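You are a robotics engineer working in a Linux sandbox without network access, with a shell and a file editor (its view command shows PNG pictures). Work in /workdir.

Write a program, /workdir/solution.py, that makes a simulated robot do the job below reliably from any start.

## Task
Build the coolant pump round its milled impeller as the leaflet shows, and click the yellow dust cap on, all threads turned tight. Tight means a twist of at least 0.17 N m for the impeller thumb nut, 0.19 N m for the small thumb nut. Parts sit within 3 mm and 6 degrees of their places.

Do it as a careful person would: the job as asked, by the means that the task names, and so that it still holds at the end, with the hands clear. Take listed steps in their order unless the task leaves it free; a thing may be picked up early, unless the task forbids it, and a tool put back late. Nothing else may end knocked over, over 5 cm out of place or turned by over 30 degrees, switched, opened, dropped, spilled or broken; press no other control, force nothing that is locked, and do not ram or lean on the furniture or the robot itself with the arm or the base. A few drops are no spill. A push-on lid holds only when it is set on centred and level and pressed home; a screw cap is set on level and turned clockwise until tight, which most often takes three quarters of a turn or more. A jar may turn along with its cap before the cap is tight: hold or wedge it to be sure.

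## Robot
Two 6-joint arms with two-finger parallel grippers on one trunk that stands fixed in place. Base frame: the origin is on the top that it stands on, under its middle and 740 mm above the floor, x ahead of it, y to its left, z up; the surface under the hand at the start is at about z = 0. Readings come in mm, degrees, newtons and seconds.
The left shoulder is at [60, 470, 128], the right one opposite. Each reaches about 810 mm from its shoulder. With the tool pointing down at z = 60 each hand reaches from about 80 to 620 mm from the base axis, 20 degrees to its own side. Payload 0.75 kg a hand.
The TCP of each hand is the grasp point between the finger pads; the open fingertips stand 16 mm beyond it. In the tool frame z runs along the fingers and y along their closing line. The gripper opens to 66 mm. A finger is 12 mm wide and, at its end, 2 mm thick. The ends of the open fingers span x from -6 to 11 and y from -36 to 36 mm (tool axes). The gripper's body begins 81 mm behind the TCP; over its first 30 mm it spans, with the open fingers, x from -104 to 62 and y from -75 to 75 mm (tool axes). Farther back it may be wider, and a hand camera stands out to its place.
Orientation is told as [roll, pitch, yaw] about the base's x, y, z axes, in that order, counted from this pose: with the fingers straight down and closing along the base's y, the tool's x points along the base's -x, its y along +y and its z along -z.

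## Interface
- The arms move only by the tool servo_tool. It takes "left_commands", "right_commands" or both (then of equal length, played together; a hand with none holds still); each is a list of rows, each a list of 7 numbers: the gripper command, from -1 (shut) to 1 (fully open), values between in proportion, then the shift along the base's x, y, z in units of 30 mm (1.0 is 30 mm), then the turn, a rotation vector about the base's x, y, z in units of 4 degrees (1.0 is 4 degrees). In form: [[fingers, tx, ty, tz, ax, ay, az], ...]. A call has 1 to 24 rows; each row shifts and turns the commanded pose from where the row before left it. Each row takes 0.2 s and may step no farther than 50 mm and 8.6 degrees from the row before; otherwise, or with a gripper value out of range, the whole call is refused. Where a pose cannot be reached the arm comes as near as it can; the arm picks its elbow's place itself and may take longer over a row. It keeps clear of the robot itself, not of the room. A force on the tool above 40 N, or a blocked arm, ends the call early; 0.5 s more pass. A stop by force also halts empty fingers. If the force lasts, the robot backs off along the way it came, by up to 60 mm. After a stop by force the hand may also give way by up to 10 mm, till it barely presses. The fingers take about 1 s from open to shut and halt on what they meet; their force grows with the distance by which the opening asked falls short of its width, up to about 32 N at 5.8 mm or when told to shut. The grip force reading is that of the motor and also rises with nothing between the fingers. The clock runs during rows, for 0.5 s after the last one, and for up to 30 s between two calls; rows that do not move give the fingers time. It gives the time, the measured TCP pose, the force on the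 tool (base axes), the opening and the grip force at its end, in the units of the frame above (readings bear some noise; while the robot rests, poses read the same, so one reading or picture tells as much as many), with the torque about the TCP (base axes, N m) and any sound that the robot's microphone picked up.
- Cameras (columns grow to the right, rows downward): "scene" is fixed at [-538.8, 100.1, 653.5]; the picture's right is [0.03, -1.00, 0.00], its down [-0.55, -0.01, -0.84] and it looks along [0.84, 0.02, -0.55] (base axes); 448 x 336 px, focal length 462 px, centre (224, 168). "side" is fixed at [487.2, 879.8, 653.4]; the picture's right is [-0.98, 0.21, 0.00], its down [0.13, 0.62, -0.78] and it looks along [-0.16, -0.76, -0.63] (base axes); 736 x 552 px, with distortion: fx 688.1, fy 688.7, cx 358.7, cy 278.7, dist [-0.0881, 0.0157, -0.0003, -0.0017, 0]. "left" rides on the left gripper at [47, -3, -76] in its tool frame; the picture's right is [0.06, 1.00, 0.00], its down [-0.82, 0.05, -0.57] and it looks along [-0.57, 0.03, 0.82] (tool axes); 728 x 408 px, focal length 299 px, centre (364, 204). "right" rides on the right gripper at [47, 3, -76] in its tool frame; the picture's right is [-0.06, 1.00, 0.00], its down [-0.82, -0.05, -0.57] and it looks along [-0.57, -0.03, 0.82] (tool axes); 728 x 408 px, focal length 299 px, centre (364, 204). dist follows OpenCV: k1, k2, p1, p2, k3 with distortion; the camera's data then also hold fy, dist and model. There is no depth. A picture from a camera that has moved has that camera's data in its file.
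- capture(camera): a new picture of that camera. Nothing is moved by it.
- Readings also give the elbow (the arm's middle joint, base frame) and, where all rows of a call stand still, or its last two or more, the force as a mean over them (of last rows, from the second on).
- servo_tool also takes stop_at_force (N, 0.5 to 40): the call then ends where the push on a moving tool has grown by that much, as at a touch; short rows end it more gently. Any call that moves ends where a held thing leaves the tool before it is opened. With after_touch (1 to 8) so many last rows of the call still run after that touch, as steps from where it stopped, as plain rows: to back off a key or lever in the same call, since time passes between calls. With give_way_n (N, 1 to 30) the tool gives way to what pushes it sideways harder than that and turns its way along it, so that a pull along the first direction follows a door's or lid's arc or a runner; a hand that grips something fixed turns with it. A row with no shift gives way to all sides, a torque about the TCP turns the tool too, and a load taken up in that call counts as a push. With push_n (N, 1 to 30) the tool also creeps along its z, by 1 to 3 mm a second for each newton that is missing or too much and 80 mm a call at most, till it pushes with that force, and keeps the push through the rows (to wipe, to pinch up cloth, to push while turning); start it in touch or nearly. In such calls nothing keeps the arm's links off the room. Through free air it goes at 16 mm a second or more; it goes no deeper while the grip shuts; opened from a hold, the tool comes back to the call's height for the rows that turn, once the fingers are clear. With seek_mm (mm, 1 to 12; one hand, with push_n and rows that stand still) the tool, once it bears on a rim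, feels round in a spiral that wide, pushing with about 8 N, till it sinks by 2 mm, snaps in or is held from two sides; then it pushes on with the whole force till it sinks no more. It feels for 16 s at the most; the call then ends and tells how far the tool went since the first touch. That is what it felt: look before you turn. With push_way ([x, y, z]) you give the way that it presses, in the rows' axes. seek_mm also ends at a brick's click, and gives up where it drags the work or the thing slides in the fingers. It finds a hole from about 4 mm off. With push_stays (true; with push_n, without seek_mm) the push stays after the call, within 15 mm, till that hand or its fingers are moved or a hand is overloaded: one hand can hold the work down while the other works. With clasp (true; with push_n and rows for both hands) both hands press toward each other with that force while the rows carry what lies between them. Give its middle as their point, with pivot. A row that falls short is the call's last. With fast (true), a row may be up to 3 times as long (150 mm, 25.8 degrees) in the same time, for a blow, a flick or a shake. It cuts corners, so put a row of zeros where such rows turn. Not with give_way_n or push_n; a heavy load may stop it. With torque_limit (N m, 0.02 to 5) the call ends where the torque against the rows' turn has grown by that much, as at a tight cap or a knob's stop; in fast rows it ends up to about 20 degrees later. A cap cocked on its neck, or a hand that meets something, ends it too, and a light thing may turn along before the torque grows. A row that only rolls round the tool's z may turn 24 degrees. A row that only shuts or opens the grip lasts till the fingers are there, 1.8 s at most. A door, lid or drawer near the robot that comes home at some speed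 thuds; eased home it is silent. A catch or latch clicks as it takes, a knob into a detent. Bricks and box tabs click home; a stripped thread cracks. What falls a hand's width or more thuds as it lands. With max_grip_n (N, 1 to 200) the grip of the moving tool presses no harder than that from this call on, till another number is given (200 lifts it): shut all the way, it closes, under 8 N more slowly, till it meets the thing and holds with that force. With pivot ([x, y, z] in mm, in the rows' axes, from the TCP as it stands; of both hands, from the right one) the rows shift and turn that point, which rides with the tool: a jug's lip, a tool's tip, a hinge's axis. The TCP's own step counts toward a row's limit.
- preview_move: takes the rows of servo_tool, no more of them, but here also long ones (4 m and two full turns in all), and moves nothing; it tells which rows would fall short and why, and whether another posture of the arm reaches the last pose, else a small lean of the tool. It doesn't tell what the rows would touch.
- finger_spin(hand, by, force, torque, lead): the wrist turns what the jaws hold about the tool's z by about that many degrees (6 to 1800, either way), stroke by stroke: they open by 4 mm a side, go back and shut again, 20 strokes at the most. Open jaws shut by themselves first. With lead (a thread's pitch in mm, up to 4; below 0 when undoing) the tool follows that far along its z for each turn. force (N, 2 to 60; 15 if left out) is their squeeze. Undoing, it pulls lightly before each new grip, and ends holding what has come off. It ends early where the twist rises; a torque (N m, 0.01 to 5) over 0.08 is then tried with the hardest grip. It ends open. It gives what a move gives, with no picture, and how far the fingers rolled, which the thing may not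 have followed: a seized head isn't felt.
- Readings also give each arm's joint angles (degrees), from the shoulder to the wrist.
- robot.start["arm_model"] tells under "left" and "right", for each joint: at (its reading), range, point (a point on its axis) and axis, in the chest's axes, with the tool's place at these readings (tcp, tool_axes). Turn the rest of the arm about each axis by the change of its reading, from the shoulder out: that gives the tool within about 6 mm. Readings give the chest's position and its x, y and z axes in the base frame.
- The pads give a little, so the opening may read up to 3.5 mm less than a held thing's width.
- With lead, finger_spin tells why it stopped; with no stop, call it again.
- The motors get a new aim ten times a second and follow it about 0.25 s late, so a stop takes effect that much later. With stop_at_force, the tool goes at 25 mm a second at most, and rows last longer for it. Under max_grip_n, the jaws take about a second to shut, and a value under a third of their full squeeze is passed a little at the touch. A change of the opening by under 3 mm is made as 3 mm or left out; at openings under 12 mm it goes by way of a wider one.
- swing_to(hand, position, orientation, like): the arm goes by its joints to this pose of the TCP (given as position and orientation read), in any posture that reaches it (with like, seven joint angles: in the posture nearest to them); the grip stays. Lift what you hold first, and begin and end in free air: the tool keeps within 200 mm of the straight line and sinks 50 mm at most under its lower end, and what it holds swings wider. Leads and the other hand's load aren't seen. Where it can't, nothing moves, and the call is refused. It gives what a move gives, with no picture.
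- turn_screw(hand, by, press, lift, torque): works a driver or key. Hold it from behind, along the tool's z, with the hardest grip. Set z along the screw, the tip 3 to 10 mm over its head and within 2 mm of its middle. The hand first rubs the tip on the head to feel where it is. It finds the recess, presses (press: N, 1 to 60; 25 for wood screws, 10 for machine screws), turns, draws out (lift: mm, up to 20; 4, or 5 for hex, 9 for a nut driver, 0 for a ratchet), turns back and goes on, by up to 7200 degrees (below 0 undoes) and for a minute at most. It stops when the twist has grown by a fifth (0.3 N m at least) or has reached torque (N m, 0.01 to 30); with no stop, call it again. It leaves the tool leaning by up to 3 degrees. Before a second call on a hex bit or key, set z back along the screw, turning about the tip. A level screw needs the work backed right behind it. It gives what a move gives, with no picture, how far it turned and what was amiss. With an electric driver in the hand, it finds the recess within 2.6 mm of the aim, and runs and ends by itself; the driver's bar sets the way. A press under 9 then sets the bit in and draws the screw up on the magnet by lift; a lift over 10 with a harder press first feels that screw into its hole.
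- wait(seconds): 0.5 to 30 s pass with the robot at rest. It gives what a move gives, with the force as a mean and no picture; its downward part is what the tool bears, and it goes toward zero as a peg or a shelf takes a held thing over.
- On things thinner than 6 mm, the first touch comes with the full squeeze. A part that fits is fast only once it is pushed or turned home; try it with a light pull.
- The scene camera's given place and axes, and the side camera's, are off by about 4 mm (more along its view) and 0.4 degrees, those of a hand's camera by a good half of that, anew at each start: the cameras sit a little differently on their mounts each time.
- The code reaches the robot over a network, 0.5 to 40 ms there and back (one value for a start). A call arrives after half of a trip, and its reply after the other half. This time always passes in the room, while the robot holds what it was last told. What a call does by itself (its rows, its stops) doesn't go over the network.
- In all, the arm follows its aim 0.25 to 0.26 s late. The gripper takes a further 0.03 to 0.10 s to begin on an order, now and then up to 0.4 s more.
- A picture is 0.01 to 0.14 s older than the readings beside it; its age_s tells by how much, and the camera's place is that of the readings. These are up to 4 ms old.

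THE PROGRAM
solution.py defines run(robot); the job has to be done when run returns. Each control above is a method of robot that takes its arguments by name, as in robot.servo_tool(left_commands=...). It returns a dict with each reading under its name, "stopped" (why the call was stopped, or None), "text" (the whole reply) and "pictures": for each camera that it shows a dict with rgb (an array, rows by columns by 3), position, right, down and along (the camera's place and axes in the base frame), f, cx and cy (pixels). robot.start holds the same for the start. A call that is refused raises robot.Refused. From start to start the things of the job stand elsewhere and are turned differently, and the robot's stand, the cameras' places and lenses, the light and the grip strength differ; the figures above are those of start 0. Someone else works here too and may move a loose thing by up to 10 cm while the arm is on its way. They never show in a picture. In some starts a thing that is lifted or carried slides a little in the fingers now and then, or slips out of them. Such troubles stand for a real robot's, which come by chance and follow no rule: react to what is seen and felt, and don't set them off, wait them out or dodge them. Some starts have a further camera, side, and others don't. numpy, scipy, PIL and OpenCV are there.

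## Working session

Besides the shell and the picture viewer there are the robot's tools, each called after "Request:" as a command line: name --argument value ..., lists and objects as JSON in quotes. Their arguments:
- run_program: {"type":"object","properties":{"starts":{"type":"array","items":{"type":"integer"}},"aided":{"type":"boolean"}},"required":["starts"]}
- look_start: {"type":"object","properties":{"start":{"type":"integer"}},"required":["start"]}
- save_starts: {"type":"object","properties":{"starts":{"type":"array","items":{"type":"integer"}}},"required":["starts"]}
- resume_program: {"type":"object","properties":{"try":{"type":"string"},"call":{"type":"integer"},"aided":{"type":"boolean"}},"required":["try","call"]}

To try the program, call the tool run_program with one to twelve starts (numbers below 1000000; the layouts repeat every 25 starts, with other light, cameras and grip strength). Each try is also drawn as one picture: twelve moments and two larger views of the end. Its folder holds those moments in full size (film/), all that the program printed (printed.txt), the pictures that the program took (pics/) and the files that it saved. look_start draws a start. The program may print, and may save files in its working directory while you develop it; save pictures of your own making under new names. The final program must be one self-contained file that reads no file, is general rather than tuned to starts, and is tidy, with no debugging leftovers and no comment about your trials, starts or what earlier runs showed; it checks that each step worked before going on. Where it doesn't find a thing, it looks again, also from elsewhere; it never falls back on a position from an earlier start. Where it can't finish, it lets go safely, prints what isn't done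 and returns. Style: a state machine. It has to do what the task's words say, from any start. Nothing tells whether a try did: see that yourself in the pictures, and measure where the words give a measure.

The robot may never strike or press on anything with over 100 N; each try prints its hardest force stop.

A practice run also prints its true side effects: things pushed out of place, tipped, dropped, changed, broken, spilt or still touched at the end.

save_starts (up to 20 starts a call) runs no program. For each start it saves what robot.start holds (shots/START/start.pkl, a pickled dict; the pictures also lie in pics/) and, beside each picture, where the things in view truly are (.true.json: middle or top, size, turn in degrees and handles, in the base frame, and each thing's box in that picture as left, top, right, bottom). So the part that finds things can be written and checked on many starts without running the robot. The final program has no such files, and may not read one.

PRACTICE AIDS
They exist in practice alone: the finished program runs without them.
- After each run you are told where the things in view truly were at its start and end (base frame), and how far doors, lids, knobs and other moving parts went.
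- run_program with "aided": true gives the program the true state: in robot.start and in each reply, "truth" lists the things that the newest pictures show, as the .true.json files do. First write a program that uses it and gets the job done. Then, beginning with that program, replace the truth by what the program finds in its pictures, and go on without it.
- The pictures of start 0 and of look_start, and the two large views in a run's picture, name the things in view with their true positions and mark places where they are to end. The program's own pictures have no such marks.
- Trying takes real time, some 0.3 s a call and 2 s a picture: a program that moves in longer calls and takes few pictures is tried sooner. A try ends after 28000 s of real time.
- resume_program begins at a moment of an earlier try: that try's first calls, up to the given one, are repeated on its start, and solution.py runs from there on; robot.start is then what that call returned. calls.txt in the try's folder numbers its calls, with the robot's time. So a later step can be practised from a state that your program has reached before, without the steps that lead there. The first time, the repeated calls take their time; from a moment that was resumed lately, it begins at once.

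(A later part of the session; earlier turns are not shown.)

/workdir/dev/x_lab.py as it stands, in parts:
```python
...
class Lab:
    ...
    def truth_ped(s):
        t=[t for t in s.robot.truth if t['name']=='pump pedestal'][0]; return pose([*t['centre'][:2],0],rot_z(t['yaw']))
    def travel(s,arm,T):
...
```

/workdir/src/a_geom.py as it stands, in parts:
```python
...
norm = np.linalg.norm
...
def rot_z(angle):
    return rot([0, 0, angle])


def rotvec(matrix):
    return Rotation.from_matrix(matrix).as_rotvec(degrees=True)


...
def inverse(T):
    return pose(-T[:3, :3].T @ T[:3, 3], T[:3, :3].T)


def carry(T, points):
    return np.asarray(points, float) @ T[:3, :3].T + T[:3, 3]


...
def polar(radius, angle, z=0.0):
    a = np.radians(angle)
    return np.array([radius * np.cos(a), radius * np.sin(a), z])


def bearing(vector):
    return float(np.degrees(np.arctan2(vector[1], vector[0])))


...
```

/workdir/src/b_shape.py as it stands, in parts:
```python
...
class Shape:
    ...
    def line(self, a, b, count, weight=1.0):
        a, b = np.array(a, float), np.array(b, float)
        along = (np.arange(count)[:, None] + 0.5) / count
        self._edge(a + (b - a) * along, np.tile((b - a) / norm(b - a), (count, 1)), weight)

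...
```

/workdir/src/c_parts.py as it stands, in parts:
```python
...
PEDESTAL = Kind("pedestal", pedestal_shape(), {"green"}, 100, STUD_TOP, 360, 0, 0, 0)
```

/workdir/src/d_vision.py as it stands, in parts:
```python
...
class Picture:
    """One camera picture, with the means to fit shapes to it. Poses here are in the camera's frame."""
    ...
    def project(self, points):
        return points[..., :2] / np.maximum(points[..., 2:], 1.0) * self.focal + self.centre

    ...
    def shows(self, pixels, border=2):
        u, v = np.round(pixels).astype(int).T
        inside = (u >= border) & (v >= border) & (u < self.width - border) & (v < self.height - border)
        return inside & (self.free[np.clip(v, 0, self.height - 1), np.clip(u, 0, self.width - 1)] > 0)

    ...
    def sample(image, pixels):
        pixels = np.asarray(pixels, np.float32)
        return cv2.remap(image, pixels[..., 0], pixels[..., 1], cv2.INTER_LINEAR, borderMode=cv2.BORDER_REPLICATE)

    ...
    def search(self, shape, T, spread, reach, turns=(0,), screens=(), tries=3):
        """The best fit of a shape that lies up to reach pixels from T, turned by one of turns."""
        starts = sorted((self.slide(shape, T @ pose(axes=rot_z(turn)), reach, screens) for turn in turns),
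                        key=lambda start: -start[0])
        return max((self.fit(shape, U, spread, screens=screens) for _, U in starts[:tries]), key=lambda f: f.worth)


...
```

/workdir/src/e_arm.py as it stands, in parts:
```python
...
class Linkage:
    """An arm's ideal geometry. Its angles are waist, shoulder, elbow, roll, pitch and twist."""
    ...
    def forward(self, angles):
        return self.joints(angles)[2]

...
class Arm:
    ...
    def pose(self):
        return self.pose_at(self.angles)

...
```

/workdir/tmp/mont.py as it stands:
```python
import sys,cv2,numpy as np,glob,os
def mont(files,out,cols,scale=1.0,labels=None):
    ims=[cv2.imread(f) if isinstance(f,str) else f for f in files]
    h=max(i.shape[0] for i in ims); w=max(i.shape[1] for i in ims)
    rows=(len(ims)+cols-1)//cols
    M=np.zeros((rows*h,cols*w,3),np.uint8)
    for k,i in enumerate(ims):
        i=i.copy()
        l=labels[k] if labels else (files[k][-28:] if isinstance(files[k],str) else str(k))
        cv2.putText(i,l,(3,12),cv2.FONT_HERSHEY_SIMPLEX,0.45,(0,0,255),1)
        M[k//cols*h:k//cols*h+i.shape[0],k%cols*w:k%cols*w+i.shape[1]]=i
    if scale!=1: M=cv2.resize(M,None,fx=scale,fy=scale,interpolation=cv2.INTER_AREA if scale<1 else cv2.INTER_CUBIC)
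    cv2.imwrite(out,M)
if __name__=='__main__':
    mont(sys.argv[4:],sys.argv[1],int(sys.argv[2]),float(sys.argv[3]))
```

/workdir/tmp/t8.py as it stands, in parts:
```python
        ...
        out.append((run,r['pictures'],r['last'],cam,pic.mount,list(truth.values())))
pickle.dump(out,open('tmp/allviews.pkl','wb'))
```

```bash
cd /workdir && cat > tmp/fr4.py <<'E'
import sys; sys.path.insert(0,'/workdir/dev')
from lib import *
rec,sh=pickle.load(open(f'runs/009_start14/log.pkl','rb'))
st=pickle.load(open('shots/14/start.pkl','rb')); lk=Linkage(st['arm_model']['left'],np.array(st['chest position']))
a0,q0=rec[0][1],rec[0][2]; R=rot_z(q0[0]); A0,Q0=lk.forward(a0),lk.forward(q0)
d=lambda T,U: np.r_[(T[:3,3]-U[:3,3])@R, rotvec(T[:3,:3]@U[:3,:3].T)@R]
a,b=int(sys.argv[1]),int(sys.argv[2])
np.set_printoptions(precision=1)
for i,(tag,cur,q,ja,F,M,t,p,o) in list(enumerate(rec))[a:b]:
    print(i,tag[:5].ljust(5),f'{t-rec[i-1][6]:.1f}','cmd',d(lk.forward(cur),A0)[:5],'got',d(lk.forward(q),Q0)[:5],'F',F@R,'M',np.round(100*np.array(M)@R).astype(int),np.array(ja)[[0,1,3,4,5]])
E
python3 tmp/fr4.py 0 42 | sed 's/  */ /g'; python3 tmp/fr4.py 156 200 | sed 's/  */ /g'
```

```text
0 start -158.2 cmd [0. 0. 0. 0. 0.] got [0. 0. 0. 0. 0.] F [-19.9 0.5 -6.1] M [ 8 36 3] [73.5 33.2 54.8 0.1 92.9]
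1 zero 0.8 cmd [0. 0. 0. 0. 0.] got [ 0.3 -0.1 0.1 0. -0.1] F [-19.3 0.5 -4.3] M [ 2 33 2] [73.5 33.3 54.8 0.1 92.8]
2 zero 0.7 cmd [0. 0. 0. 0. 0.] got [ 0.5 -0.1 0.2 0. -0.1] F [-17.8 0.8 -4.9] M [ 3 36 2] [73.5 33.3 54.7 0.1 92.8]
3 zero 0.7 cmd [0. 0. 0. 0. 0.] got [ 0.9 -0.2 0.2 0. -0.2] F [-17.2 0.4 -2.9] M [ 3 26 -2] [73.5 33.3 54.7 0.1 92.8]
4 zero 0.8 cmd [0. 0. 0. 0. 0.] got [ 1.1 -0.2 0.3 0. -0.2] F [-16. -0.2 -3.5] M [ 3 28 4] [73.5 33.3 54.6 0.1 92.8]
5 wait 1.5 cmd [0. 0. 0. 0. 0.] got [ 1.4 -0.3 0.4 0. -0.3] F [-14.5 0.7 -3.1] M [ 3 24 5] [73.5 33.3 54.6 0.1 92.8]
6 wait 1.5 cmd [0. 0. 0. 0. 0.] got [ 1.4 -0.5 0.4 0. -0.3] F [-9.7 0.1 -0.9] M [ 3 31 1] [73.5 33.3 54.5 0.1 92.8]
7 j4 0.8 cmd [-0.3 0. 0. 0. 0.1] got [ 1.8 -0.6 0.4 0. -0.4] F [-0.2 0.4 2.3] M [ 3 31 0] [73.5 33.4 54.5 0.1 92.7]
8 j4 0.7 cmd [-0.7 0. 0. 0. 0.2] got [ 2.1 -0.7 0.2 0. -0.4] F [-2.1 -0.3 1.6] M [ 0 24 -2] [73.6 33.4 54.5 0.1 92.6]
9 j4 0.7 cmd [-1. 0. 0. 0. 0.3] got [ 2.2 -1.2 -0.6 0. -0.4] F [8.8 0.8 6. ] M [ 4 36 3] [73.6 33.4 54.7 0.1 92.4]
10 j4 0.8 cmd [-1.4 0. 0. 0. 0.4] got [ 0.8 -2.1 -0.5 0. 0. ] F [-22.3 -0. -6.3] M [ -9 -34 -5] [73.7 33.4 54.5 0.1 93. ]
11 j4 0.7 cmd [-1.7 0. 0. 0. 0.5] got [ 0.9 -2.2 -0.3 0. 0. ] F [-21.3 1. -6.3] M [-10 -34 -5] [73.7 33.5 54.5 0.1 93. ]
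12 j4 0.8 cmd [-2.1 0. 0. 0. 0.6] got [ 1. -2.2 -0.3 0. 0. ] F [-4. -0.5 0.8] M [-7 8 -3] [73.7 33.5 54.5 0.1 93. ]
13 j4 0.7 cmd [-2.4 0. 0. 0. 0.7] got [ 1. -2.2 -0.4 0. 0. ] F [-3.1 -0.6 1.5] M [-13 10 -2] [73.7 33.5 54.5 0.1 93. ]
14 j4 0.7 cmd [-2.8 0. 0. 0. 0.8] got [ 1. -2.2 -0.5 0. 0. ] F [-2.7 -0.4 0.5] M [-5 2 -2] [73.7 33.5 54.5 0.1 93. ]
15 j4 0.8 cmd [-2.4 0. 0. 0. 0.7] got [ 1. -2.2 -0.6 0. 0. ] F [-3. 0.1 1.4] M [-8 9 -3] [73.7 33.5 54.5 0.1 93. ]
16 j4 0.7 cmd [-2.1 0. 0. 0. 0.6] got [ 1. -2.2 -0.7 0. 0. ] F [-2.5 -0.5 1. ] M [-8 4 -3] [73.7 33.5 54.5 0.1 93. ]
17 j4 0.7 cmd [-1.7 0. 0. 0. 0.5] got [ 1. -2.2 -0.8 0. 0.1] F [-2.7 0.4 1.5] M [-6 8 -1] [73.7 33.5 54.5 0.1 93. ]
18 j4 0.8 cmd [-1.4 0. 0. 0. 0.4] got [ 1. -2.2 -0.9 0. 0.1] F [-2.8 0.2 1. ] M [-2 6 -4] [73.7 33.5 54.5 0.1 93. ]
19 j4 0.7 cmd [-1. 0. 0. 0. 0.3] got [ 1.1 -2.2 -0.6 0. 0. ] F [-21.3 0.6 -8. ] M [ -6 -35 -7] [73.7 33.5 54.4 0.1 93.1]
20 j4 0.7 cmd [-0.7 0. 0. 0. 0.2] got [ 2.6 -2.4 -0.6 -0. -0.4] F [8.3 0.2 5.3] M [-1 33 4] [73.7 33.5 54.4 0.1 92.6]
21 j4 0.8 cmd [-0.3 0. 0. 0. 0.1] got [ 2.7 -2.5 -1.6 -0. -0.4] F [ 2.9 -0.1 2.5] M [ 2 31 0] [73.7 33.5 54.6 0.1 92.5]
22 j4 0.7 cmd [0. 0. 0. 0. 0.] got [ 2.7 -2.5 -1.7 -0. -0.3] F [2.5 0.8 3.2] M [ 0 25 0] [73.7 33.6 54.6 0.1 92.5]
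23 j4 0.8 cmd [ 0.3 -0. 0. -0. -0.1] got [ 2.7 -2.5 -1.8 -0. -0.3] F [-4. 0.2 0.1] M [ 4 8 -3] [73.7 33.6 54.6 0.1 92.5]
24 j4 0.7 cmd [ 0.7 -0. 0. -0. -0.2] got [ 2.8 -2.5 -1.8 -0. -0.4] F [-11.6 0.8 -3.5] M [ 4 13 -2] [73.7 33.6 54.6 0.1 92.5]
25 j4 0.7 cmd [ 1. -0. 0. -0. -0.3] got [ 3.5 -2.4 -1.7 -0. -0.6] F [ 3.7 -0.1 3.1] M [ 4 32 1] [73.7 33.6 54.6 0.1 92.2]
26 j4 0.8 cmd [ 1.4 -0. 0. -0. -0.4] got [ 3.6 -2.4 -1.8 -0. -0.6] F [2.5 0.6 2.9] M [ 1 31 0] [73.7 33.6 54.6 0.1 92.2]
27 j4 0.7 cmd [ 1.7 -0. 0. -0. -0.5] got [ 3.6 -2.4 -1.9 -0. -0.6] F [3.3 1.3 2.5] M [ 1 32 2] [73.7 33.6 54.6 0.1 92.2]
28 j4 0.7 cmd [ 2.1 -0. 0. -0. -0.6] got [ 3.6 -2.4 -2. -0. -0.6] F [-9.1 -0.7 -1.8] M [-2 13 2] [73.7 33.6 54.6 0.1 92.2]
29 j4 0.8 cmd [ 1.7 -0. 0. -0. -0.5] got [ 3.7 -2.4 -1.9 -0. -0.6] F [-7.2 0.6 -1.4] M [ 6 13 1] [73.7 33.6 54.6 0.1 92.2]
30 j4 0.7 cmd [ 1.4 -0. 0. -0. -0.4] got [ 3.8 -2.5 -2. -0. -0.7] F [ 7.9 -0.6 4.8] M [ 0 34 1] [73.7 33.6 54.6 0.1 92.1]
31 j4 0.7 cmd [ 1. -0. 0. -0. -0.3] got [ 3.8 -2.5 -2.2 -0. -0.6] F [ 7.7 -0.5 3.3] M [ 0 31 2] [73.7 33.6 54.6 0.1 92.1]
32 j4 0.8 cmd [ 0.7 -0. 0. -0. -0.2] got [ 3.7 -2.3 -2.3 -0. -0.6] F [ 6.2 -1.2 4. ] M [ 0 32 3] [73.7 33.6 54.6 0.1 92.1]
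33 j4 0.7 cmd [ 0.3 -0. 0. -0. -0.1] got [ 3.6 -2.4 -2.4 -0. -0.6] F [-11.1 -1. -4.3] M [ 11 -30 1] [73.7 33.6 54.6 0.1 92.1]
34 j4 0.8 cmd [0. 0. 0. 0. 0.] got [ 3.5 -1.8 -2.4 -0. -0.6] F [ 6.8 -0.7 4.1] M [10 18 3] [73.7 33.6 54.6 0.1 92.1]
35 j4 0.7 cmd [-0.3 0. 0. 0. 0.1] got [ 3.5 -1.9 -2.6 -0. -0.5] F [-5.4 -0.8 -2.7] M [ 8 -27 7] [73.7 33.6 54.6 0.1 92.1]
36 j4 0.7 cmd [-0.7 0. 0. 0. 0.2] got [ 1.7 -2. -0.9 0. 0. ] F [-21.9 1. -7.3] M [-14 -29 -2] [73.7 33.6 54.3 0.1 93. ]
37 j3 0.8 cmd [-0.7 0.4 0. 0.1 0.2] got [ 1.7 -2. -0.6 0. 0. ] F [-21. 0.2 -6.2] M [-12 -34 2] [73.7 33.6 54.2 0.1 93.1]
38 j3 0.7 cmd [-0.7 0.7 0. 0.2 0.2] got [ 1.8 -1.9 -0.5 0. 0. ] F [-0.6 0.3 1.7] M [-8 17 1] [73.7 33.7 54.2 0.1 93.1]
39 j3 0.7 cmd [-0.7 1. 0. 0.3 0.2] got [ 1.8 -1.9 -0.7 0. 0. ] F [-0.5 0.4 2. ] M [-7 16 1] [73.7 33.7 54.2 0.1 93.1]
40 j3 0.8 cmd [-0.7 1.4 0. 0.4 0.2] got [ 2.5 -1.1 -1.9 0.4 -0.2] F [9.9 1.1 6.1] M [-9 33 -3] [73.7 33.7 54.5 -0.3 92.6]
41 j3 0.7 cmd [-0.7 1.7 0. 0.5 0.2] got [ 2.4 -1. -2.1 0.4 -0.2] F [9.2 0.7 4.7] M [-9 20 -1] [73.7 33.7 54.5 -0.3 92.6]
156 j1 0.7 cmd [-1.4 1.8 -6. 0.2 1. ] got [ 1.8 -0.7 -5.8 0.2 0.4] F [ 5.8 -0.8 3.5] M [12 32 2] [73.6 34. 54.7 -0.1 92.7]
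157 up 1.2 cmd [-3.1 1.8 23.8 0.2 1. ] got [-1.1 -0.6 19.4 0.2 0.8] F [-18.3 -0.7 -8. ] M [ 8 -29 5] [73.6 34. 49.7 -0.1 98. ]
158 down 1.1 cmd [-1.4 1.8 -6. 0.2 1. ] got [ 2.1 -0.8 -4.3 0.2 0.3] F [ 8.9 -0.6 6.7] M [ 9 30 4] [73.6 34. 54.3 -0.1 92.9]
159 zero 0.7 cmd [-1.4 1.8 -6. 0.2 1. ] got [ 1.8 -0.9 -5.6 0.2 0.3] F [ 9.7 -0.5 5.9] M [13 37 1] [73.6 34. 54.6 -0.1 92.7]
160 up 1.2 cmd [-3.1 1.8 23.8 0.2 1. ] got [-1. -0.6 19.8 0.2 0.7] F [-20.2 -0.5 -7.8] M [ 13 -31 1] [73.6 34.1 49.6 -0.1 98. ]
161 down 1.1 cmd [-1.4 1.8 -6. 0.2 1. ] got [ 2.1 -0.5 -5. 0.2 0.3] F [ 9.5 -0.4 6.2] M [ 8 34 5] [73.6 34. 54.4 -0.1 92.8]
162 zero 0.8 cmd [-1.4 1.8 -6. 0.2 1. ] got [ 2. -0.5 -5.5 0.2 0.3] F [ 8.3 -0.6 6. ] M [ 9 32 3] [73.6 34. 54.5 -0.1 92.7]
163 up 1.1 cmd [-3.1 1.8 23.8 0.2 1. ] got [-1.3 -0.4 17.9 0.2 0.9] F [-17.6 -0.1 -8.6] M [ 9 -29 5] [73.6 34.1 49.9 -0.1 97.8]
164 down 1.1 cmd [-1.4 1.8 -6. 0.2 1. ] got [ 1.8 -0.4 -6.9 0.2 0.4] F [9.8 0.1 5.6] M [ 9 27 4] [73.6 34. 54.8 -0.1 92.5]
165 zero 0.8 cmd [-1.4 1.8 -6. 0.2 1. ] got [ 1.4 -0.4 -7.8 0.2 0.5] F [9.9 0.6 5.8] M [ 5 36 3] [73.6 34. 54.9 -0.1 92.4]
166 up 1.1 cmd [-3.1 1.8 23.8 0.2 1. ] got [-0.4 -0.3 20.3 0.2 0.6] F [-19.9 -0. -8.3] M [ 9 -31 1] [73.6 34.1 49.4 -0.1 98. ]
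167 down 1.1 cmd [-1.4 1.8 -6. 0.2 1. ] got [ 1.2 -0.4 -7.8 0.2 0.6] F [11.2 0. 5.3] M [ 5 32 -2] [73.6 34.1 54.9 -0.1 92.6]
168 zero 0.8 cmd [-1.4 1.8 -6. 0.2 1. ] got [ 1.1 -0.4 -8.2 0.2 0.6] F [10.3 0.2 5.6] M [ 8 34 5] [73.6 34.1 55. -0.1 92.5]
169 up 1.1 cmd [-3.1 1.8 23.8 0.2 1. ] got [-0.7 -0.4 19.8 0.2 0.7] F [-19.7 0.5 -7.9] M [ 8 -30 7] [73.6 34.1 49.4 -0.1 98.1]
170 downs 2.5 cmd [-1.4 1.8 -6. 0.2 1. ] got [ 1.8 -0.2 -6.1 0.2 0.4] F [9.7 0.3 6.2] M [ 7 33 3] [73.6 34.1 54.5 -0.1 92.7]
171 zero 0.8 cmd [-1.4 1.8 -6. 0.2 1. ] got [ 1.7 -0.3 -6.4 0.2 0.4] F [10.1 -0.4 5.6] M [ 4 35 1] [73.6 34.1 54.6 -0.1 92.7]
172 up 1.1 cmd [-3.1 1.8 23.8 0.2 1. ] got [-0.8 -0.4 17.7 0.1 0.9] F [-18.9 -0.1 -7.7] M [ 8 -29 1] [73.6 34.2 49.8 0. 97.8]
173 downs 2.5 cmd [-1.4 1.8 -6. 0.2 1. ] got [ 2.2 -0.4 -6.3 0.1 0.4] F [ 9.6 -0.4 5.8] M [ 4 32 1] [73.6 34.1 54.5 0. 92.7]
174 zero 0.8 cmd [-1.4 1.8 -6. 0.2 1. ] got [ 2.1 -0.4 -6.6 0.1 0.4] F [ 8.6 -0.5 5.1] M [ 4 33 1] [73.6 34.1 54.5 0. 92.7]
175 up 1.1 cmd [-3.1 1.8 23.8 0.2 1. ] got [-1.8 -0.2 15.3 0.1 1.2] F [-15.3 -0.3 -8.4] M [ 4 -32 1] [73.5 34.2 50.3 0. 97.7]
176 downs 2.6 cmd [-1.4 1.8 -6. 0.2 1. ] got [ 0.9 -0.4 -9.2 0.1 0.7] F [12.7 0.7 6.1] M [ 7 35 1] [73.6 34.1 55. 0. 92.5]
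177 zero 0.7 cmd [-1.4 1.8 -6. 0.2 1. ] got [ 0.8 -0.4 -9.7 0.1 0.8] F [12.2 -0.5 5.5] M [ 2 33 0] [73.6 34.1 55.1 0. 92.4]
178 up 1.1 cmd [-3.1 1.8 23.8 0.2 1. ] got [-1.1 -0.1 16.5 0.1 1. ] F [-16. 0.1 -7. ] M [ 3 -30 5] [73.5 34.2 50. 0. 97.7]
179 downs 2.6 cmd [-1.4 1.8 -6. 0.2 1. ] got [ 1.3 -0.4 -8.3 0.1 0.7] F [11.9 -0.5 6.4] M [ 4 35 3] [73.6 34.1 54.9 0. 92.6]
180 zero 0.7 cmd [-1.4 1.8 -6. 0.2 1. ] got [ 1.2 -0.4 -8.6 0.1 0.7] F [11.4 0.2 4.9] M [ 4 33 3] [73.6 34.1 54.9 0. 92.6]
181 d2 0.7 cmd [-1.4 1.8 -8. 0.2 1. ] got [ 1.2 -0.4 -10.3 0.1 0.7] F [ 8.3 -0.5 4.8] M [ 5 36 3] [73.6 34.1 55.2 0. 92.2]
182 d2 0.8 cmd [ -1.4 1.8 -10. 0.2 1. ] got [ 1. -0.4 -13. 0.1 0.7] F [ 4.8 -0.2 3.4] M [ 1 24 -1] [73.6 34.1 55.8 0. 91.7]
183 d2 0.7 cmd [ -1.5 1.8 -12. 0.2 1. ] got [ 2. -0.3 -13.2 0.1 0.5] F [10.2 -0.1 4.8] M [ 3 30 -1] [73.6 34.1 55.8 0. 91.5]
184 d2 0.7 cmd [ -1.5 1.8 -14. 0.2 1. ] got [ 2. -0.4 -15.8 0.1 0.5] F [10.4 0.2 6.3] M [ 7 32 0] [73.6 34.1 56.3 0. 91. ]
185 d2 0.8 cmd [ -1.6 1.8 -16. 0.2 1. ] got [ 1.7 -0.7 -17.8 0.1 0.6] F [10.8 1.1 6.2] M [ 8 35 1] [73.6 34.1 56.7 0. 90.7]
186 d2 0.7 cmd [ -1.6 1.8 -18. 0.2 1. ] got [ 1.3 -0.5 -20.3 0.1 0.6] F [10.9 0.2 4.5] M [ 2 36 -1] [73.6 34.1 57.2 0. 90.3]
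187 d2 0.8 cmd [ -1.7 1.8 -20. 0.2 1. ] got [ 1. -0.6 -23.6 0.1 0.7] F [13.1 -0.1 5.3] M [ 1 35 2] [73.6 34.1 57.8 0. 89.8]
188 d2 0.7 cmd [ -1.8 1.8 -22. 0.2 1. ] got [ 1.4 -0.6 -24.5 0.1 0.6] F [10.4 0.3 6.1] M [ 4 31 0] [73.6 34.1 58. 0. 89.4]
189 d2 0.7 cmd [ -2. 1.8 -24. 0.2 1. ] got [ 1. -0.5 -27.4 0.1 0.7] F [11.2 -0.2 5. ] M [ 3 34 0] [73.6 34.1 58.6 0. 88.9]
190 d2 0.8 cmd [ -2.1 1.8 -26. 0.2 1. ] got [ 0. -0.5 -30.7 0.1 0.8] F [12.7 -0.3 4.9] M [ 0 33 1] [73.6 34.1 59.2 0. 88.5]
191 d2 0.7 cmd [ -2.2 1.8 -28. 0.2 1. ] got [ 0.3 -0.5 -31.4 0.1 0.8] F [11.8 -0.4 4.9] M [ 4 32 4] [73.6 34.1 59.3 0. 88.3]
192 d2 0.7 cmd [ -2.4 1.8 -30. 0.2 1. ] got [ 0.7 -0.6 -33.1 0.1 0.6] F [11.8 -0.5 4.1] M [ 2 35 1] [73.6 34.1 59.7 0. 87.8]
193 wait 1.6 cmd [ -2.4 1.8 -30. 0.2 1. ] got [ 0.6 -0.6 -33.5 0.1 0.7] F [10.7 -0.1 4.2] M [ 7 32 5] [73.6 34.1 59.7 0. 87.8]
194 wait 1.5 cmd [ -2.4 1.8 -30. 0.2 1. ] got [ 0.4 -0.4 -33.7 0.1 0.7] F [ 9. -0.5 4. ] M [ 4 28 3] [73.6 34.1 59.8 0. 87.8]
```

```bash
cd /workdir && cat > tmp/fr5.py <<'E'
import sys; sys.path.insert(0,'/workdir/dev')
from lib import *
rec,sh=pickle.load(open(f'runs/009_start14/log.pkl','rb'))
a0,q0=rec[0][1],rec[0][2]; R=rot_z(q0[0])
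for i,(tag,cur,q,ja,F,M,t,p,o) in list(enumerate(rec))[66:157]:
    j=int(tag[1]); print(i,tag,f'{(cur-a0)[j]:.2f}',np.round(100*(q-q0)).astype(int),np.round(F@R).astype(int),np.round(100*np.array(M)@R).astype(int)[:2])
E
python3 tmp/fr5.py | sed 's/  */ /g' | paste - - | column -t -s$'\t'
```

```text
bash: column: command not found
```

```bash
cd /workdir && python3 tmp/fr5.py | sed 's/  */ /g'
```

```text
66 j3 0.20 [-25 63 -56 -10 3 -6] [-4 0 0] [-12 14]
67 j0 0.06 [-24 54 -42 -10 -13 -4] [ 3 -1 0] [-8 26]
68 j0 0.12 [-23 55 -39 -10 -16 -3] [ 9 -1 4] [-9 37]
69 j0 0.18 [-14 58 -47 -10 -12 6] [12 -1 6] [-9 34]
70 j0 0.24 [ -7 58 -42 -10 -16 13] [9 0 6] [-7 35]
71 j0 0.30 [ 0 60 -39 -10 -20 19] [5 0 3] [-10 10]
72 j0 0.36 [ 2 58 -33 20 -25 3] [11 -1 5] [-9 30]
73 j0 0.42 [ 2 55 -26 30 -29 -6] [11 0 4] [-10 32]
74 j0 0.48 [ 3 65 -39 30 -16 -5] [ 7 -1 4] [-10 33]
75 j0 0.42 [ 4 63 -33 30 -20 -5] [ 7 -2 4] [-10 29]
76 j0 0.36 [ 4 63 -33 30 -20 -5] [4 1 2] [-11 26]
77 j0 0.30 [ 4 63 -31 30 -22 -5] [4 0 2] [-9 28]
78 j0 0.24 [ 4 62 -32 30 -30 -15] [6 0 4] [ 3 30]
79 j0 0.18 [ 3 61 -28 30 -33 -16] [7 1 3] [ 4 34]
80 j0 0.12 [ 0 62 -32 30 -30 -8] [-6 0 -2] [ 6 -6]
81 j0 0.06 [ 0 65 -37 30 -28 -9] [-6 1 -3] [-2 -6]
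82 j0 0.00 [-13 67 -38 30 -29 -12] [-13 0 -5] [ -1 -18]
83 j0 -0.06 [-15 59 -47 30 -1 7] [-20 1 -7] [ 12 -33]
84 j0 -0.12 [-16 61 -55 30 4 6] [-20 0 -7] [ 5 -34]
85 j0 -0.18 [-25 60 -55 30 5 6] [-19 0 -6] [ 12 -33]
86 j0 -0.24 [-31 64 -68 30 14 10] [-14 0 -4] [ 5 -13]
87 j0 -0.30 [-35 58 -57 30 -1 6] [-13 1 -4] [ 9 -9]
88 j0 -0.36 [-37 60 -62 30 3 5] [-12 1 -3] [ 8 -10]
89 j0 -0.30 [-37 62 -69 30 7 4] [-13 0 -4] [ 8 -15]
90 j0 -0.24 [-33 62 -69 20 7 8] [-11 1 -3] [ 7 -7]
91 j0 -0.18 [-34 64 -72 20 8 6] [-8 0 -2] [ 6 -13]
92 j0 -0.12 [-38 71 -83 20 13 3] [-8 0 -1] [ 12 -13]
93 j0 -0.06 [-38 71 -83 20 13 3] [-5 0 0] [11 -2]
94 j0 0.00 [-32 72 -85 20 13 9] [-1 -1 1] [7 1]
95 j0 0.06 [-32 72 -83 20 11 9] [-1 0 1] [13 3]
96 j0 0.12 [-20 72 -81 20 9 11] [-8 0 -2] [ 11 -25]
97 j2 0.15 [-16 66 -67 20 1 5] [11 0 5] [ 9 26]
98 j2 0.30 [-18 67 -45 20 -12 3] [12 1 6] [12 36]
99 j2 0.45 [-17 73 -28 20 -25 4] [13 0 6] [10 34]
100 j2 0.60 [-13 69 -1 20 -28 8] [14 -1 6] [11 19]
101 j2 0.75 [-13 66 58 20 -44 8] [10 -1 3] [10 -2]
102 j2 0.90 [-13 66 58 20 -44 -2] [5 0 1] [ 8 -12]
103 j2 1.05 [-13 63 64 20 -48 -2] [12 -1 5] [ 8 21]
104 j2 1.20 [-12 71 56 30 -37 9] [3 0 1] [-10 -30]
105 j2 1.05 [-13 73 52 30 -25 8] [-6 0 -3] [ 11 -33]
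106 j2 0.90 [-14 75 35 30 10 8] [-11 0 -4] [ 5 -4]
107 j2 0.75 [-14 78 29 30 13 8] [-11 1 -4] [ 2 -7]
108 j2 0.60 [-14 71 38 30 1 7] [-10 0 -4] [ 0 -3]
109 j2 0.45 [-15 68 43 30 -31 6] [8 0 3] [-8 38]
110 j2 0.30 [-15 70 37 30 -27 6] [-15 0 -6] [ -7 -25]
111 j2 0.15 [-21 71 0 30 -10 0] [-17 0 -7] [ -7 -30]
112 j2 0.00 [-22 73 -22 30 9 -1] [-17 1 -7] [ -5 -36]
113 j2 -0.15 [-23 66 -4 30 -42 9] [7 1 4] [-11 33]
114 j2 -0.30 [-23 69 -11 30 -38 8] [-15 0 -6] [ -9 -20]
115 j2 -0.45 [-21 73 -94 30 10 11] [-20 1 -7] [-10 -34]
116 j2 -0.60 [-23 67 -97 30 -1 8] [-18 1 -8] [ -1 -35]
117 j2 -0.75 [ -23 74 -111 30 8 8] [-15 0 -6] [ 2 -12]
118 j2 -0.90 [ -22 80 -148 30 28 9] [-19 0 -8] [ 0 -30]
119 j2 -0.75 [ -23 69 -138 30 -1 8] [7 0 4] [ 0 33]
120 j2 -0.60 [ -24 77 -151 30 13 7] [6 1 4] [ 1 31]
121 j2 -0.45 [ -22 75 -123 30 -12 10] [2 1 1] [11 -9]
122 j2 -0.30 [-27 74 -80 30 -34 5] [14 -1 6] [14 34]
123 j2 -0.15 [-26 81 -90 30 -21 5] [2 0 2] [ 8 -8]
124 j2 0.00 [-26 81 -87 30 -23 5] [1 0 1] [11 -9]
125 j2 0.15 [-25 77 -60 30 -27 6] [9 0 4] [11 12]
126 j2 0.30 [-22 63 -11 30 -42 9] [13 1 5] [ 8 24]
127 j1 0.25 [-23 62 -7 30 -45 8] [9 0 5] [ 8 22]
128 j1 0.50 [-26 75 -5 30 -19 5] [-13 0 -3] [ -9 -32]
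129 j1 0.75 [-26 72 1 30 -23 6] [1 0 4] [-10 32]
130 j1 1.00 [-23 75 20 30 -55 8] [6 1 6] [-8 33]
131 j1 1.25 [-23 142 6 30 -8 8] [-23 -1 -6] [ 0 -30]
132 j1 1.50 [-22 143 5 30 -8 9] [-7 0 0] [-1 23]
133 j1 1.75 [-23 154 10 30 -44 8] [-4 0 2] [-6 33]
134 j1 2.00 [-30 183 8 40 -41 2] [0 0 4] [-9 20]
135 j1 1.75 [-29 181 14 40 -45 2] [-12 0 -3] [ -8 -35]
136 j1 1.50 [-29 185 7 40 -32 3] [-2 0 2] [10 10]
137 j1 1.25 [-28 182 12 40 -34 -7] [-8 0 -3] [ 7 -33]
138 j1 1.00 [-25 189 1 40 -19 -3] [2 0 1] [ 2 14]
139 j1 0.75 [-24 187 -35 40 27 -2] [-16 0 -7] [ -2 -34]
140 j1 0.50 [-24 178 -22 40 15 -2] [-2 -1 -2] [-12 5]
141 j1 0.25 [-21 188 -36 30 -23 1] [21 -1 4] [ 9 36]
142 j1 0.00 [-20 186 -33 30 -23 1] [ 6 -1 -2] [ 8 -33]
143 j1 -0.25 [-23 181 -28 30 7 -2] [ 1 -1 -3] [10 -6]
144 j1 -0.50 [-17 169 -24 20 -6 4] [19 0 3] [ 6 35]
145 j1 -0.75 [-17 172 -34 20 2 4] [ 3 1 -4] [ 6 -29]
146 j1 -1.00 [-19 164 -30 20 -4 1] [ 1 0 -6] [ 8 -35]
147 j1 -1.25 [-15 84 -18 20 -26 6] [22 0 3] [-4 29]
148 j1 -1.50 [-17 79 -13 20 -6 4] [ 1 0 -7] [ -4 -34]
149 j1 -1.25 [-17 80 -19 20 0 4] [12 0 1] [-7 25]
150 j1 -1.00 [-19 71 -3 20 -48 1] [22 0 5] [-7 35]
151 j1 -0.75 [-16 81 -22 20 -19 5] [8 0 0] [-7 -2]
152 j1 -0.50 [-16 84 -29 20 -15 5] [11 -1 3] [-8 36]
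153 j1 -0.25 [-17 76 -19 20 -7 4] [-6 0 -3] [ 2 -4]
154 j1 0.00 [-16 82 -30 20 -2 5] [1 0 1] [ 1 32]
155 j1 0.25 [-16 82 -32 20 0 5] [-6 -1 -1] [ 10 -12]
156 j1 0.50 [-16 81 -28 20 -13 5] [ 6 -1 4] [12 32]
```

```bash
cd /workdir && ls runs/008_start14/pics | tr '\n' ' ' | head -c 900; cat > tmp/v1.py <<'E'
import sys; sys.path.insert(0,'/workdir/dev')
from lib import *
log=pickle.load(open('runs/008_start14/log.pkl','rb'))
print([e['n'] for e in log])
out=[]
for e in log:
    if e['n'] not in (3,5,8,64,67,116,119,122,124,127): continue
    pic=Picture(e['data']); T=inverse(e['camera'])@e['ped']
    p=carry(T,[0,0,70]); c=pic.project(p); R=pic.focal[0]*42/p[2]; S=320/(2*R)
    M=np.array([[S,0,160-S*c[0]],[0,S,160-S*c[1]]]); im=cv2.warpAffine(pic.rgb[:,:,::-1],M,(320,320),flags=cv2.INTER_CUBIC)
    eye=inverse(T)[:3,3]; cv2.putText(im,f"{e['n']} az{bearing(eye):.0f}",(3,14),0,.5,(0,0,255),1); out.append(im)
cv2.imwrite('tmp/v1.png',np.vstack([np.hstack(out[:5]),np.hstack(out[5:10])]))
E
python3 tmp/v1.py
```

```text
000_left.json 000_left.png 000_right.json 000_right.png 000_scene.json 000_scene.png 000_side.json 000_side.png 004_left.json 004_left.png 006_left.json 006_left.png 010_left.json 010_left.png 014_left.json 014_left.png 016_left.json 016_left.png 029_left.json 029_left.png 031_left.json 031_left.png 035_left.json 035_left.png 038_left.json 038_left.png 040_left.json 040_left.png 042_left.json 042_left.png 045_left.json 045_left.png 047_left.json 047_left.png 049_left.json 049_left.png 051_left.json 051_left.png 074_left.json 074_left.png 078_left.json 078_left.png 080_left.json 080_left.png 083_left.json 083_left.png 092_left.json 092_left.png 094_left.json 094_left.png 096_left.json 096_left.png 100_left.json 100_left.png 102_left.json 102_left.png 104_left.json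 104_left.png 106_left.json 106_left.png 108_left.json 108_left.png 110_left.json 110_left.png 113_left.json 113_left.png 133_l[3, 5, 8, 11, 13, 24, 26, 29, 32, 34, 36, 38, 40, 42, 44, 64, 67, 69, 71, 79, 81, 83, 86, 88, 90, 92, 94, 96, 98, 116, 119, 122, 124, 127]
```

View /workdir/tmp/v1.png

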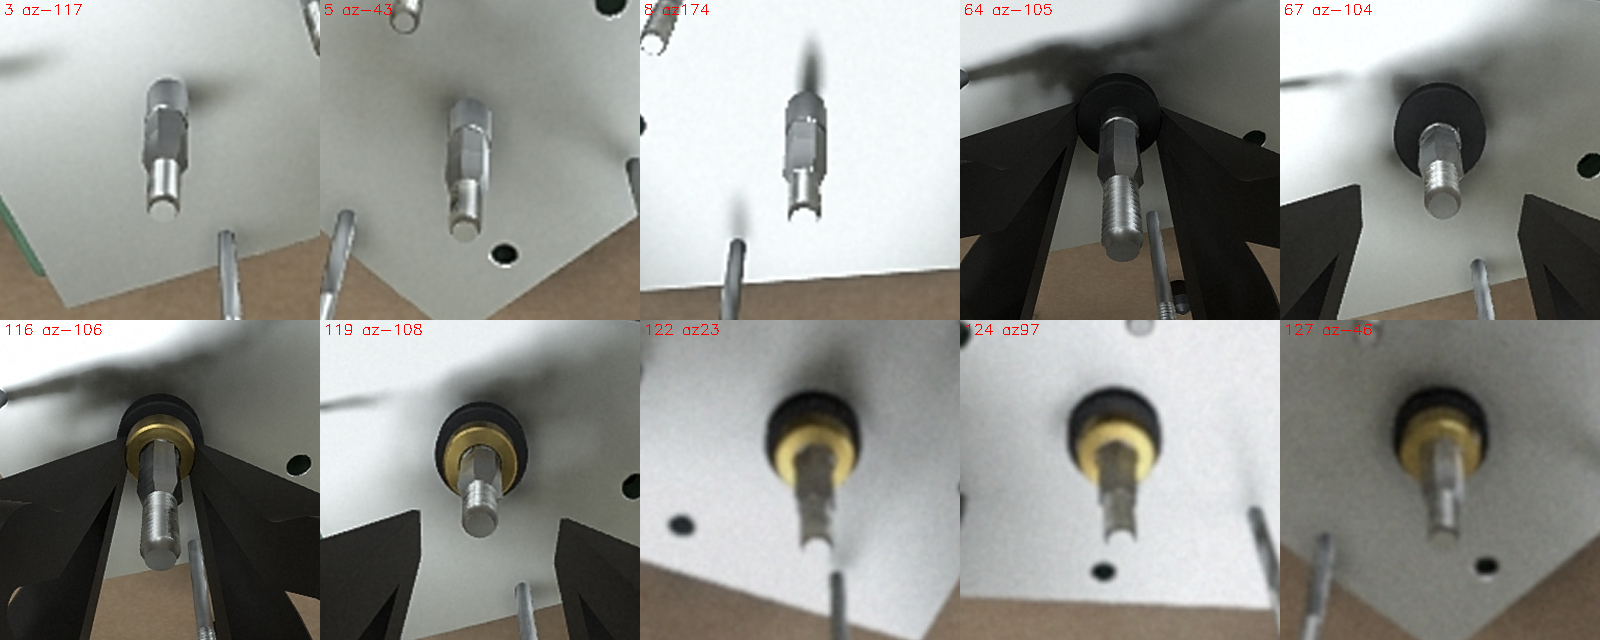

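```bash
cd /workdir && cat > tmp/v2.py <<'E'
import sys; sys.path.insert(0,'/workdir/dev')
from lib import *
def unwrap(pic,T,r=5.5):
    az=bearing(inverse(T)[:3,3]); A=az+np.arange(-75,76,1.); Z=np.arange(100,54,-.25)
    P=np.array([[polar(r,a,z) for a in A] for z in Z]); im=Picture.sample(pic.rgb,pic.project(carry(T,P)))
    im=cv2.resize(im[:,:,::-1],None,fx=2,fy=2); im=cv2.convertScaleAbs((im/255.)**.7*255)
    for a in range(-360,361,30):
        if abs(a-az)<75:
            x=int((a-az+75)*2); cv2.line(im,(x,0),(x,40),(0,0,255) if a%60==0 else (255,0,0),1); cv2.line(im,(x,340),(x,368),(0,0,255) if a%60==0 else (255,0,0),1)
    for z in range(60,100,5): cv2.putText(im,str(z),(0,int((100-z)*8)+4),0,.35,(0,255,0),1)
    return im
log=pickle.load(open('runs/008_start14/log.pkl','rb')); out=[]
for e in log:
    if e['n'] in (3,5,8,64,116): out.append(unwrap(Picture(e['data']),inverse(e['camera'])@e['ped']))
V=pickle.load(open('tmp/allviews.pkl','rb')); cand=[]
for run,pics,last,cam,mount,truth in V:
    t=[t for t in truth if t['name']=='pump pedestal']
    if not t or 'start14' in str(run): continue
    P=pose([*t[0]['centre'][:2],0],rot_z(t[0]['yaw'])); d=pics['left'] if isinstance(pics,dict) and 'left' in pics else (pics['right'] if isinstance(pics,dict) and 'right' in pics else pics)
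    T=inverse(cam)@P; e=inverse(T)[:3,3]; pic=Picture(d)
    if pic.shows(pic.project(carry(T,[[0,0,70]])))[0] and np.hypot(e[0],e[1])>.45*(e[2]-70): cand.append((norm(e-[0,0,70]),str(run),pic,T))
cand.sort(key=lambda c:c[0]); print([(int(c[0]),c[1]) for c in cand[:12]])
for d,run,pic,T in [c for c in cand if 'start0' in c[1] or c[1]=='0'][:3]+[c for c in cand if '4' in c[1][-1]][:2]:
    f=pic.search(PEDESTAL.shape,T,(5,5,5,2,2,2),15); out.append(unwrap(pic,f.T))
cv2.imwrite('tmp/v1.png',np.vstack([np.hstack(out[:5]),np.hstack((out[5:10]+out)[:5])]))
E
python3 tmp/v2.py
```

```text
[(147, '004_start0'), (149, '004_start0'), (153, '004_start0'), (155, '006_start4'), (158, '006_start4'), (158, '004_start0'), (171, '006_start0'), (173, '006_start0'), (179, '006_start4'), (183, '006_start4'), (184, '006_start0'), (186, '006_start4')]
```

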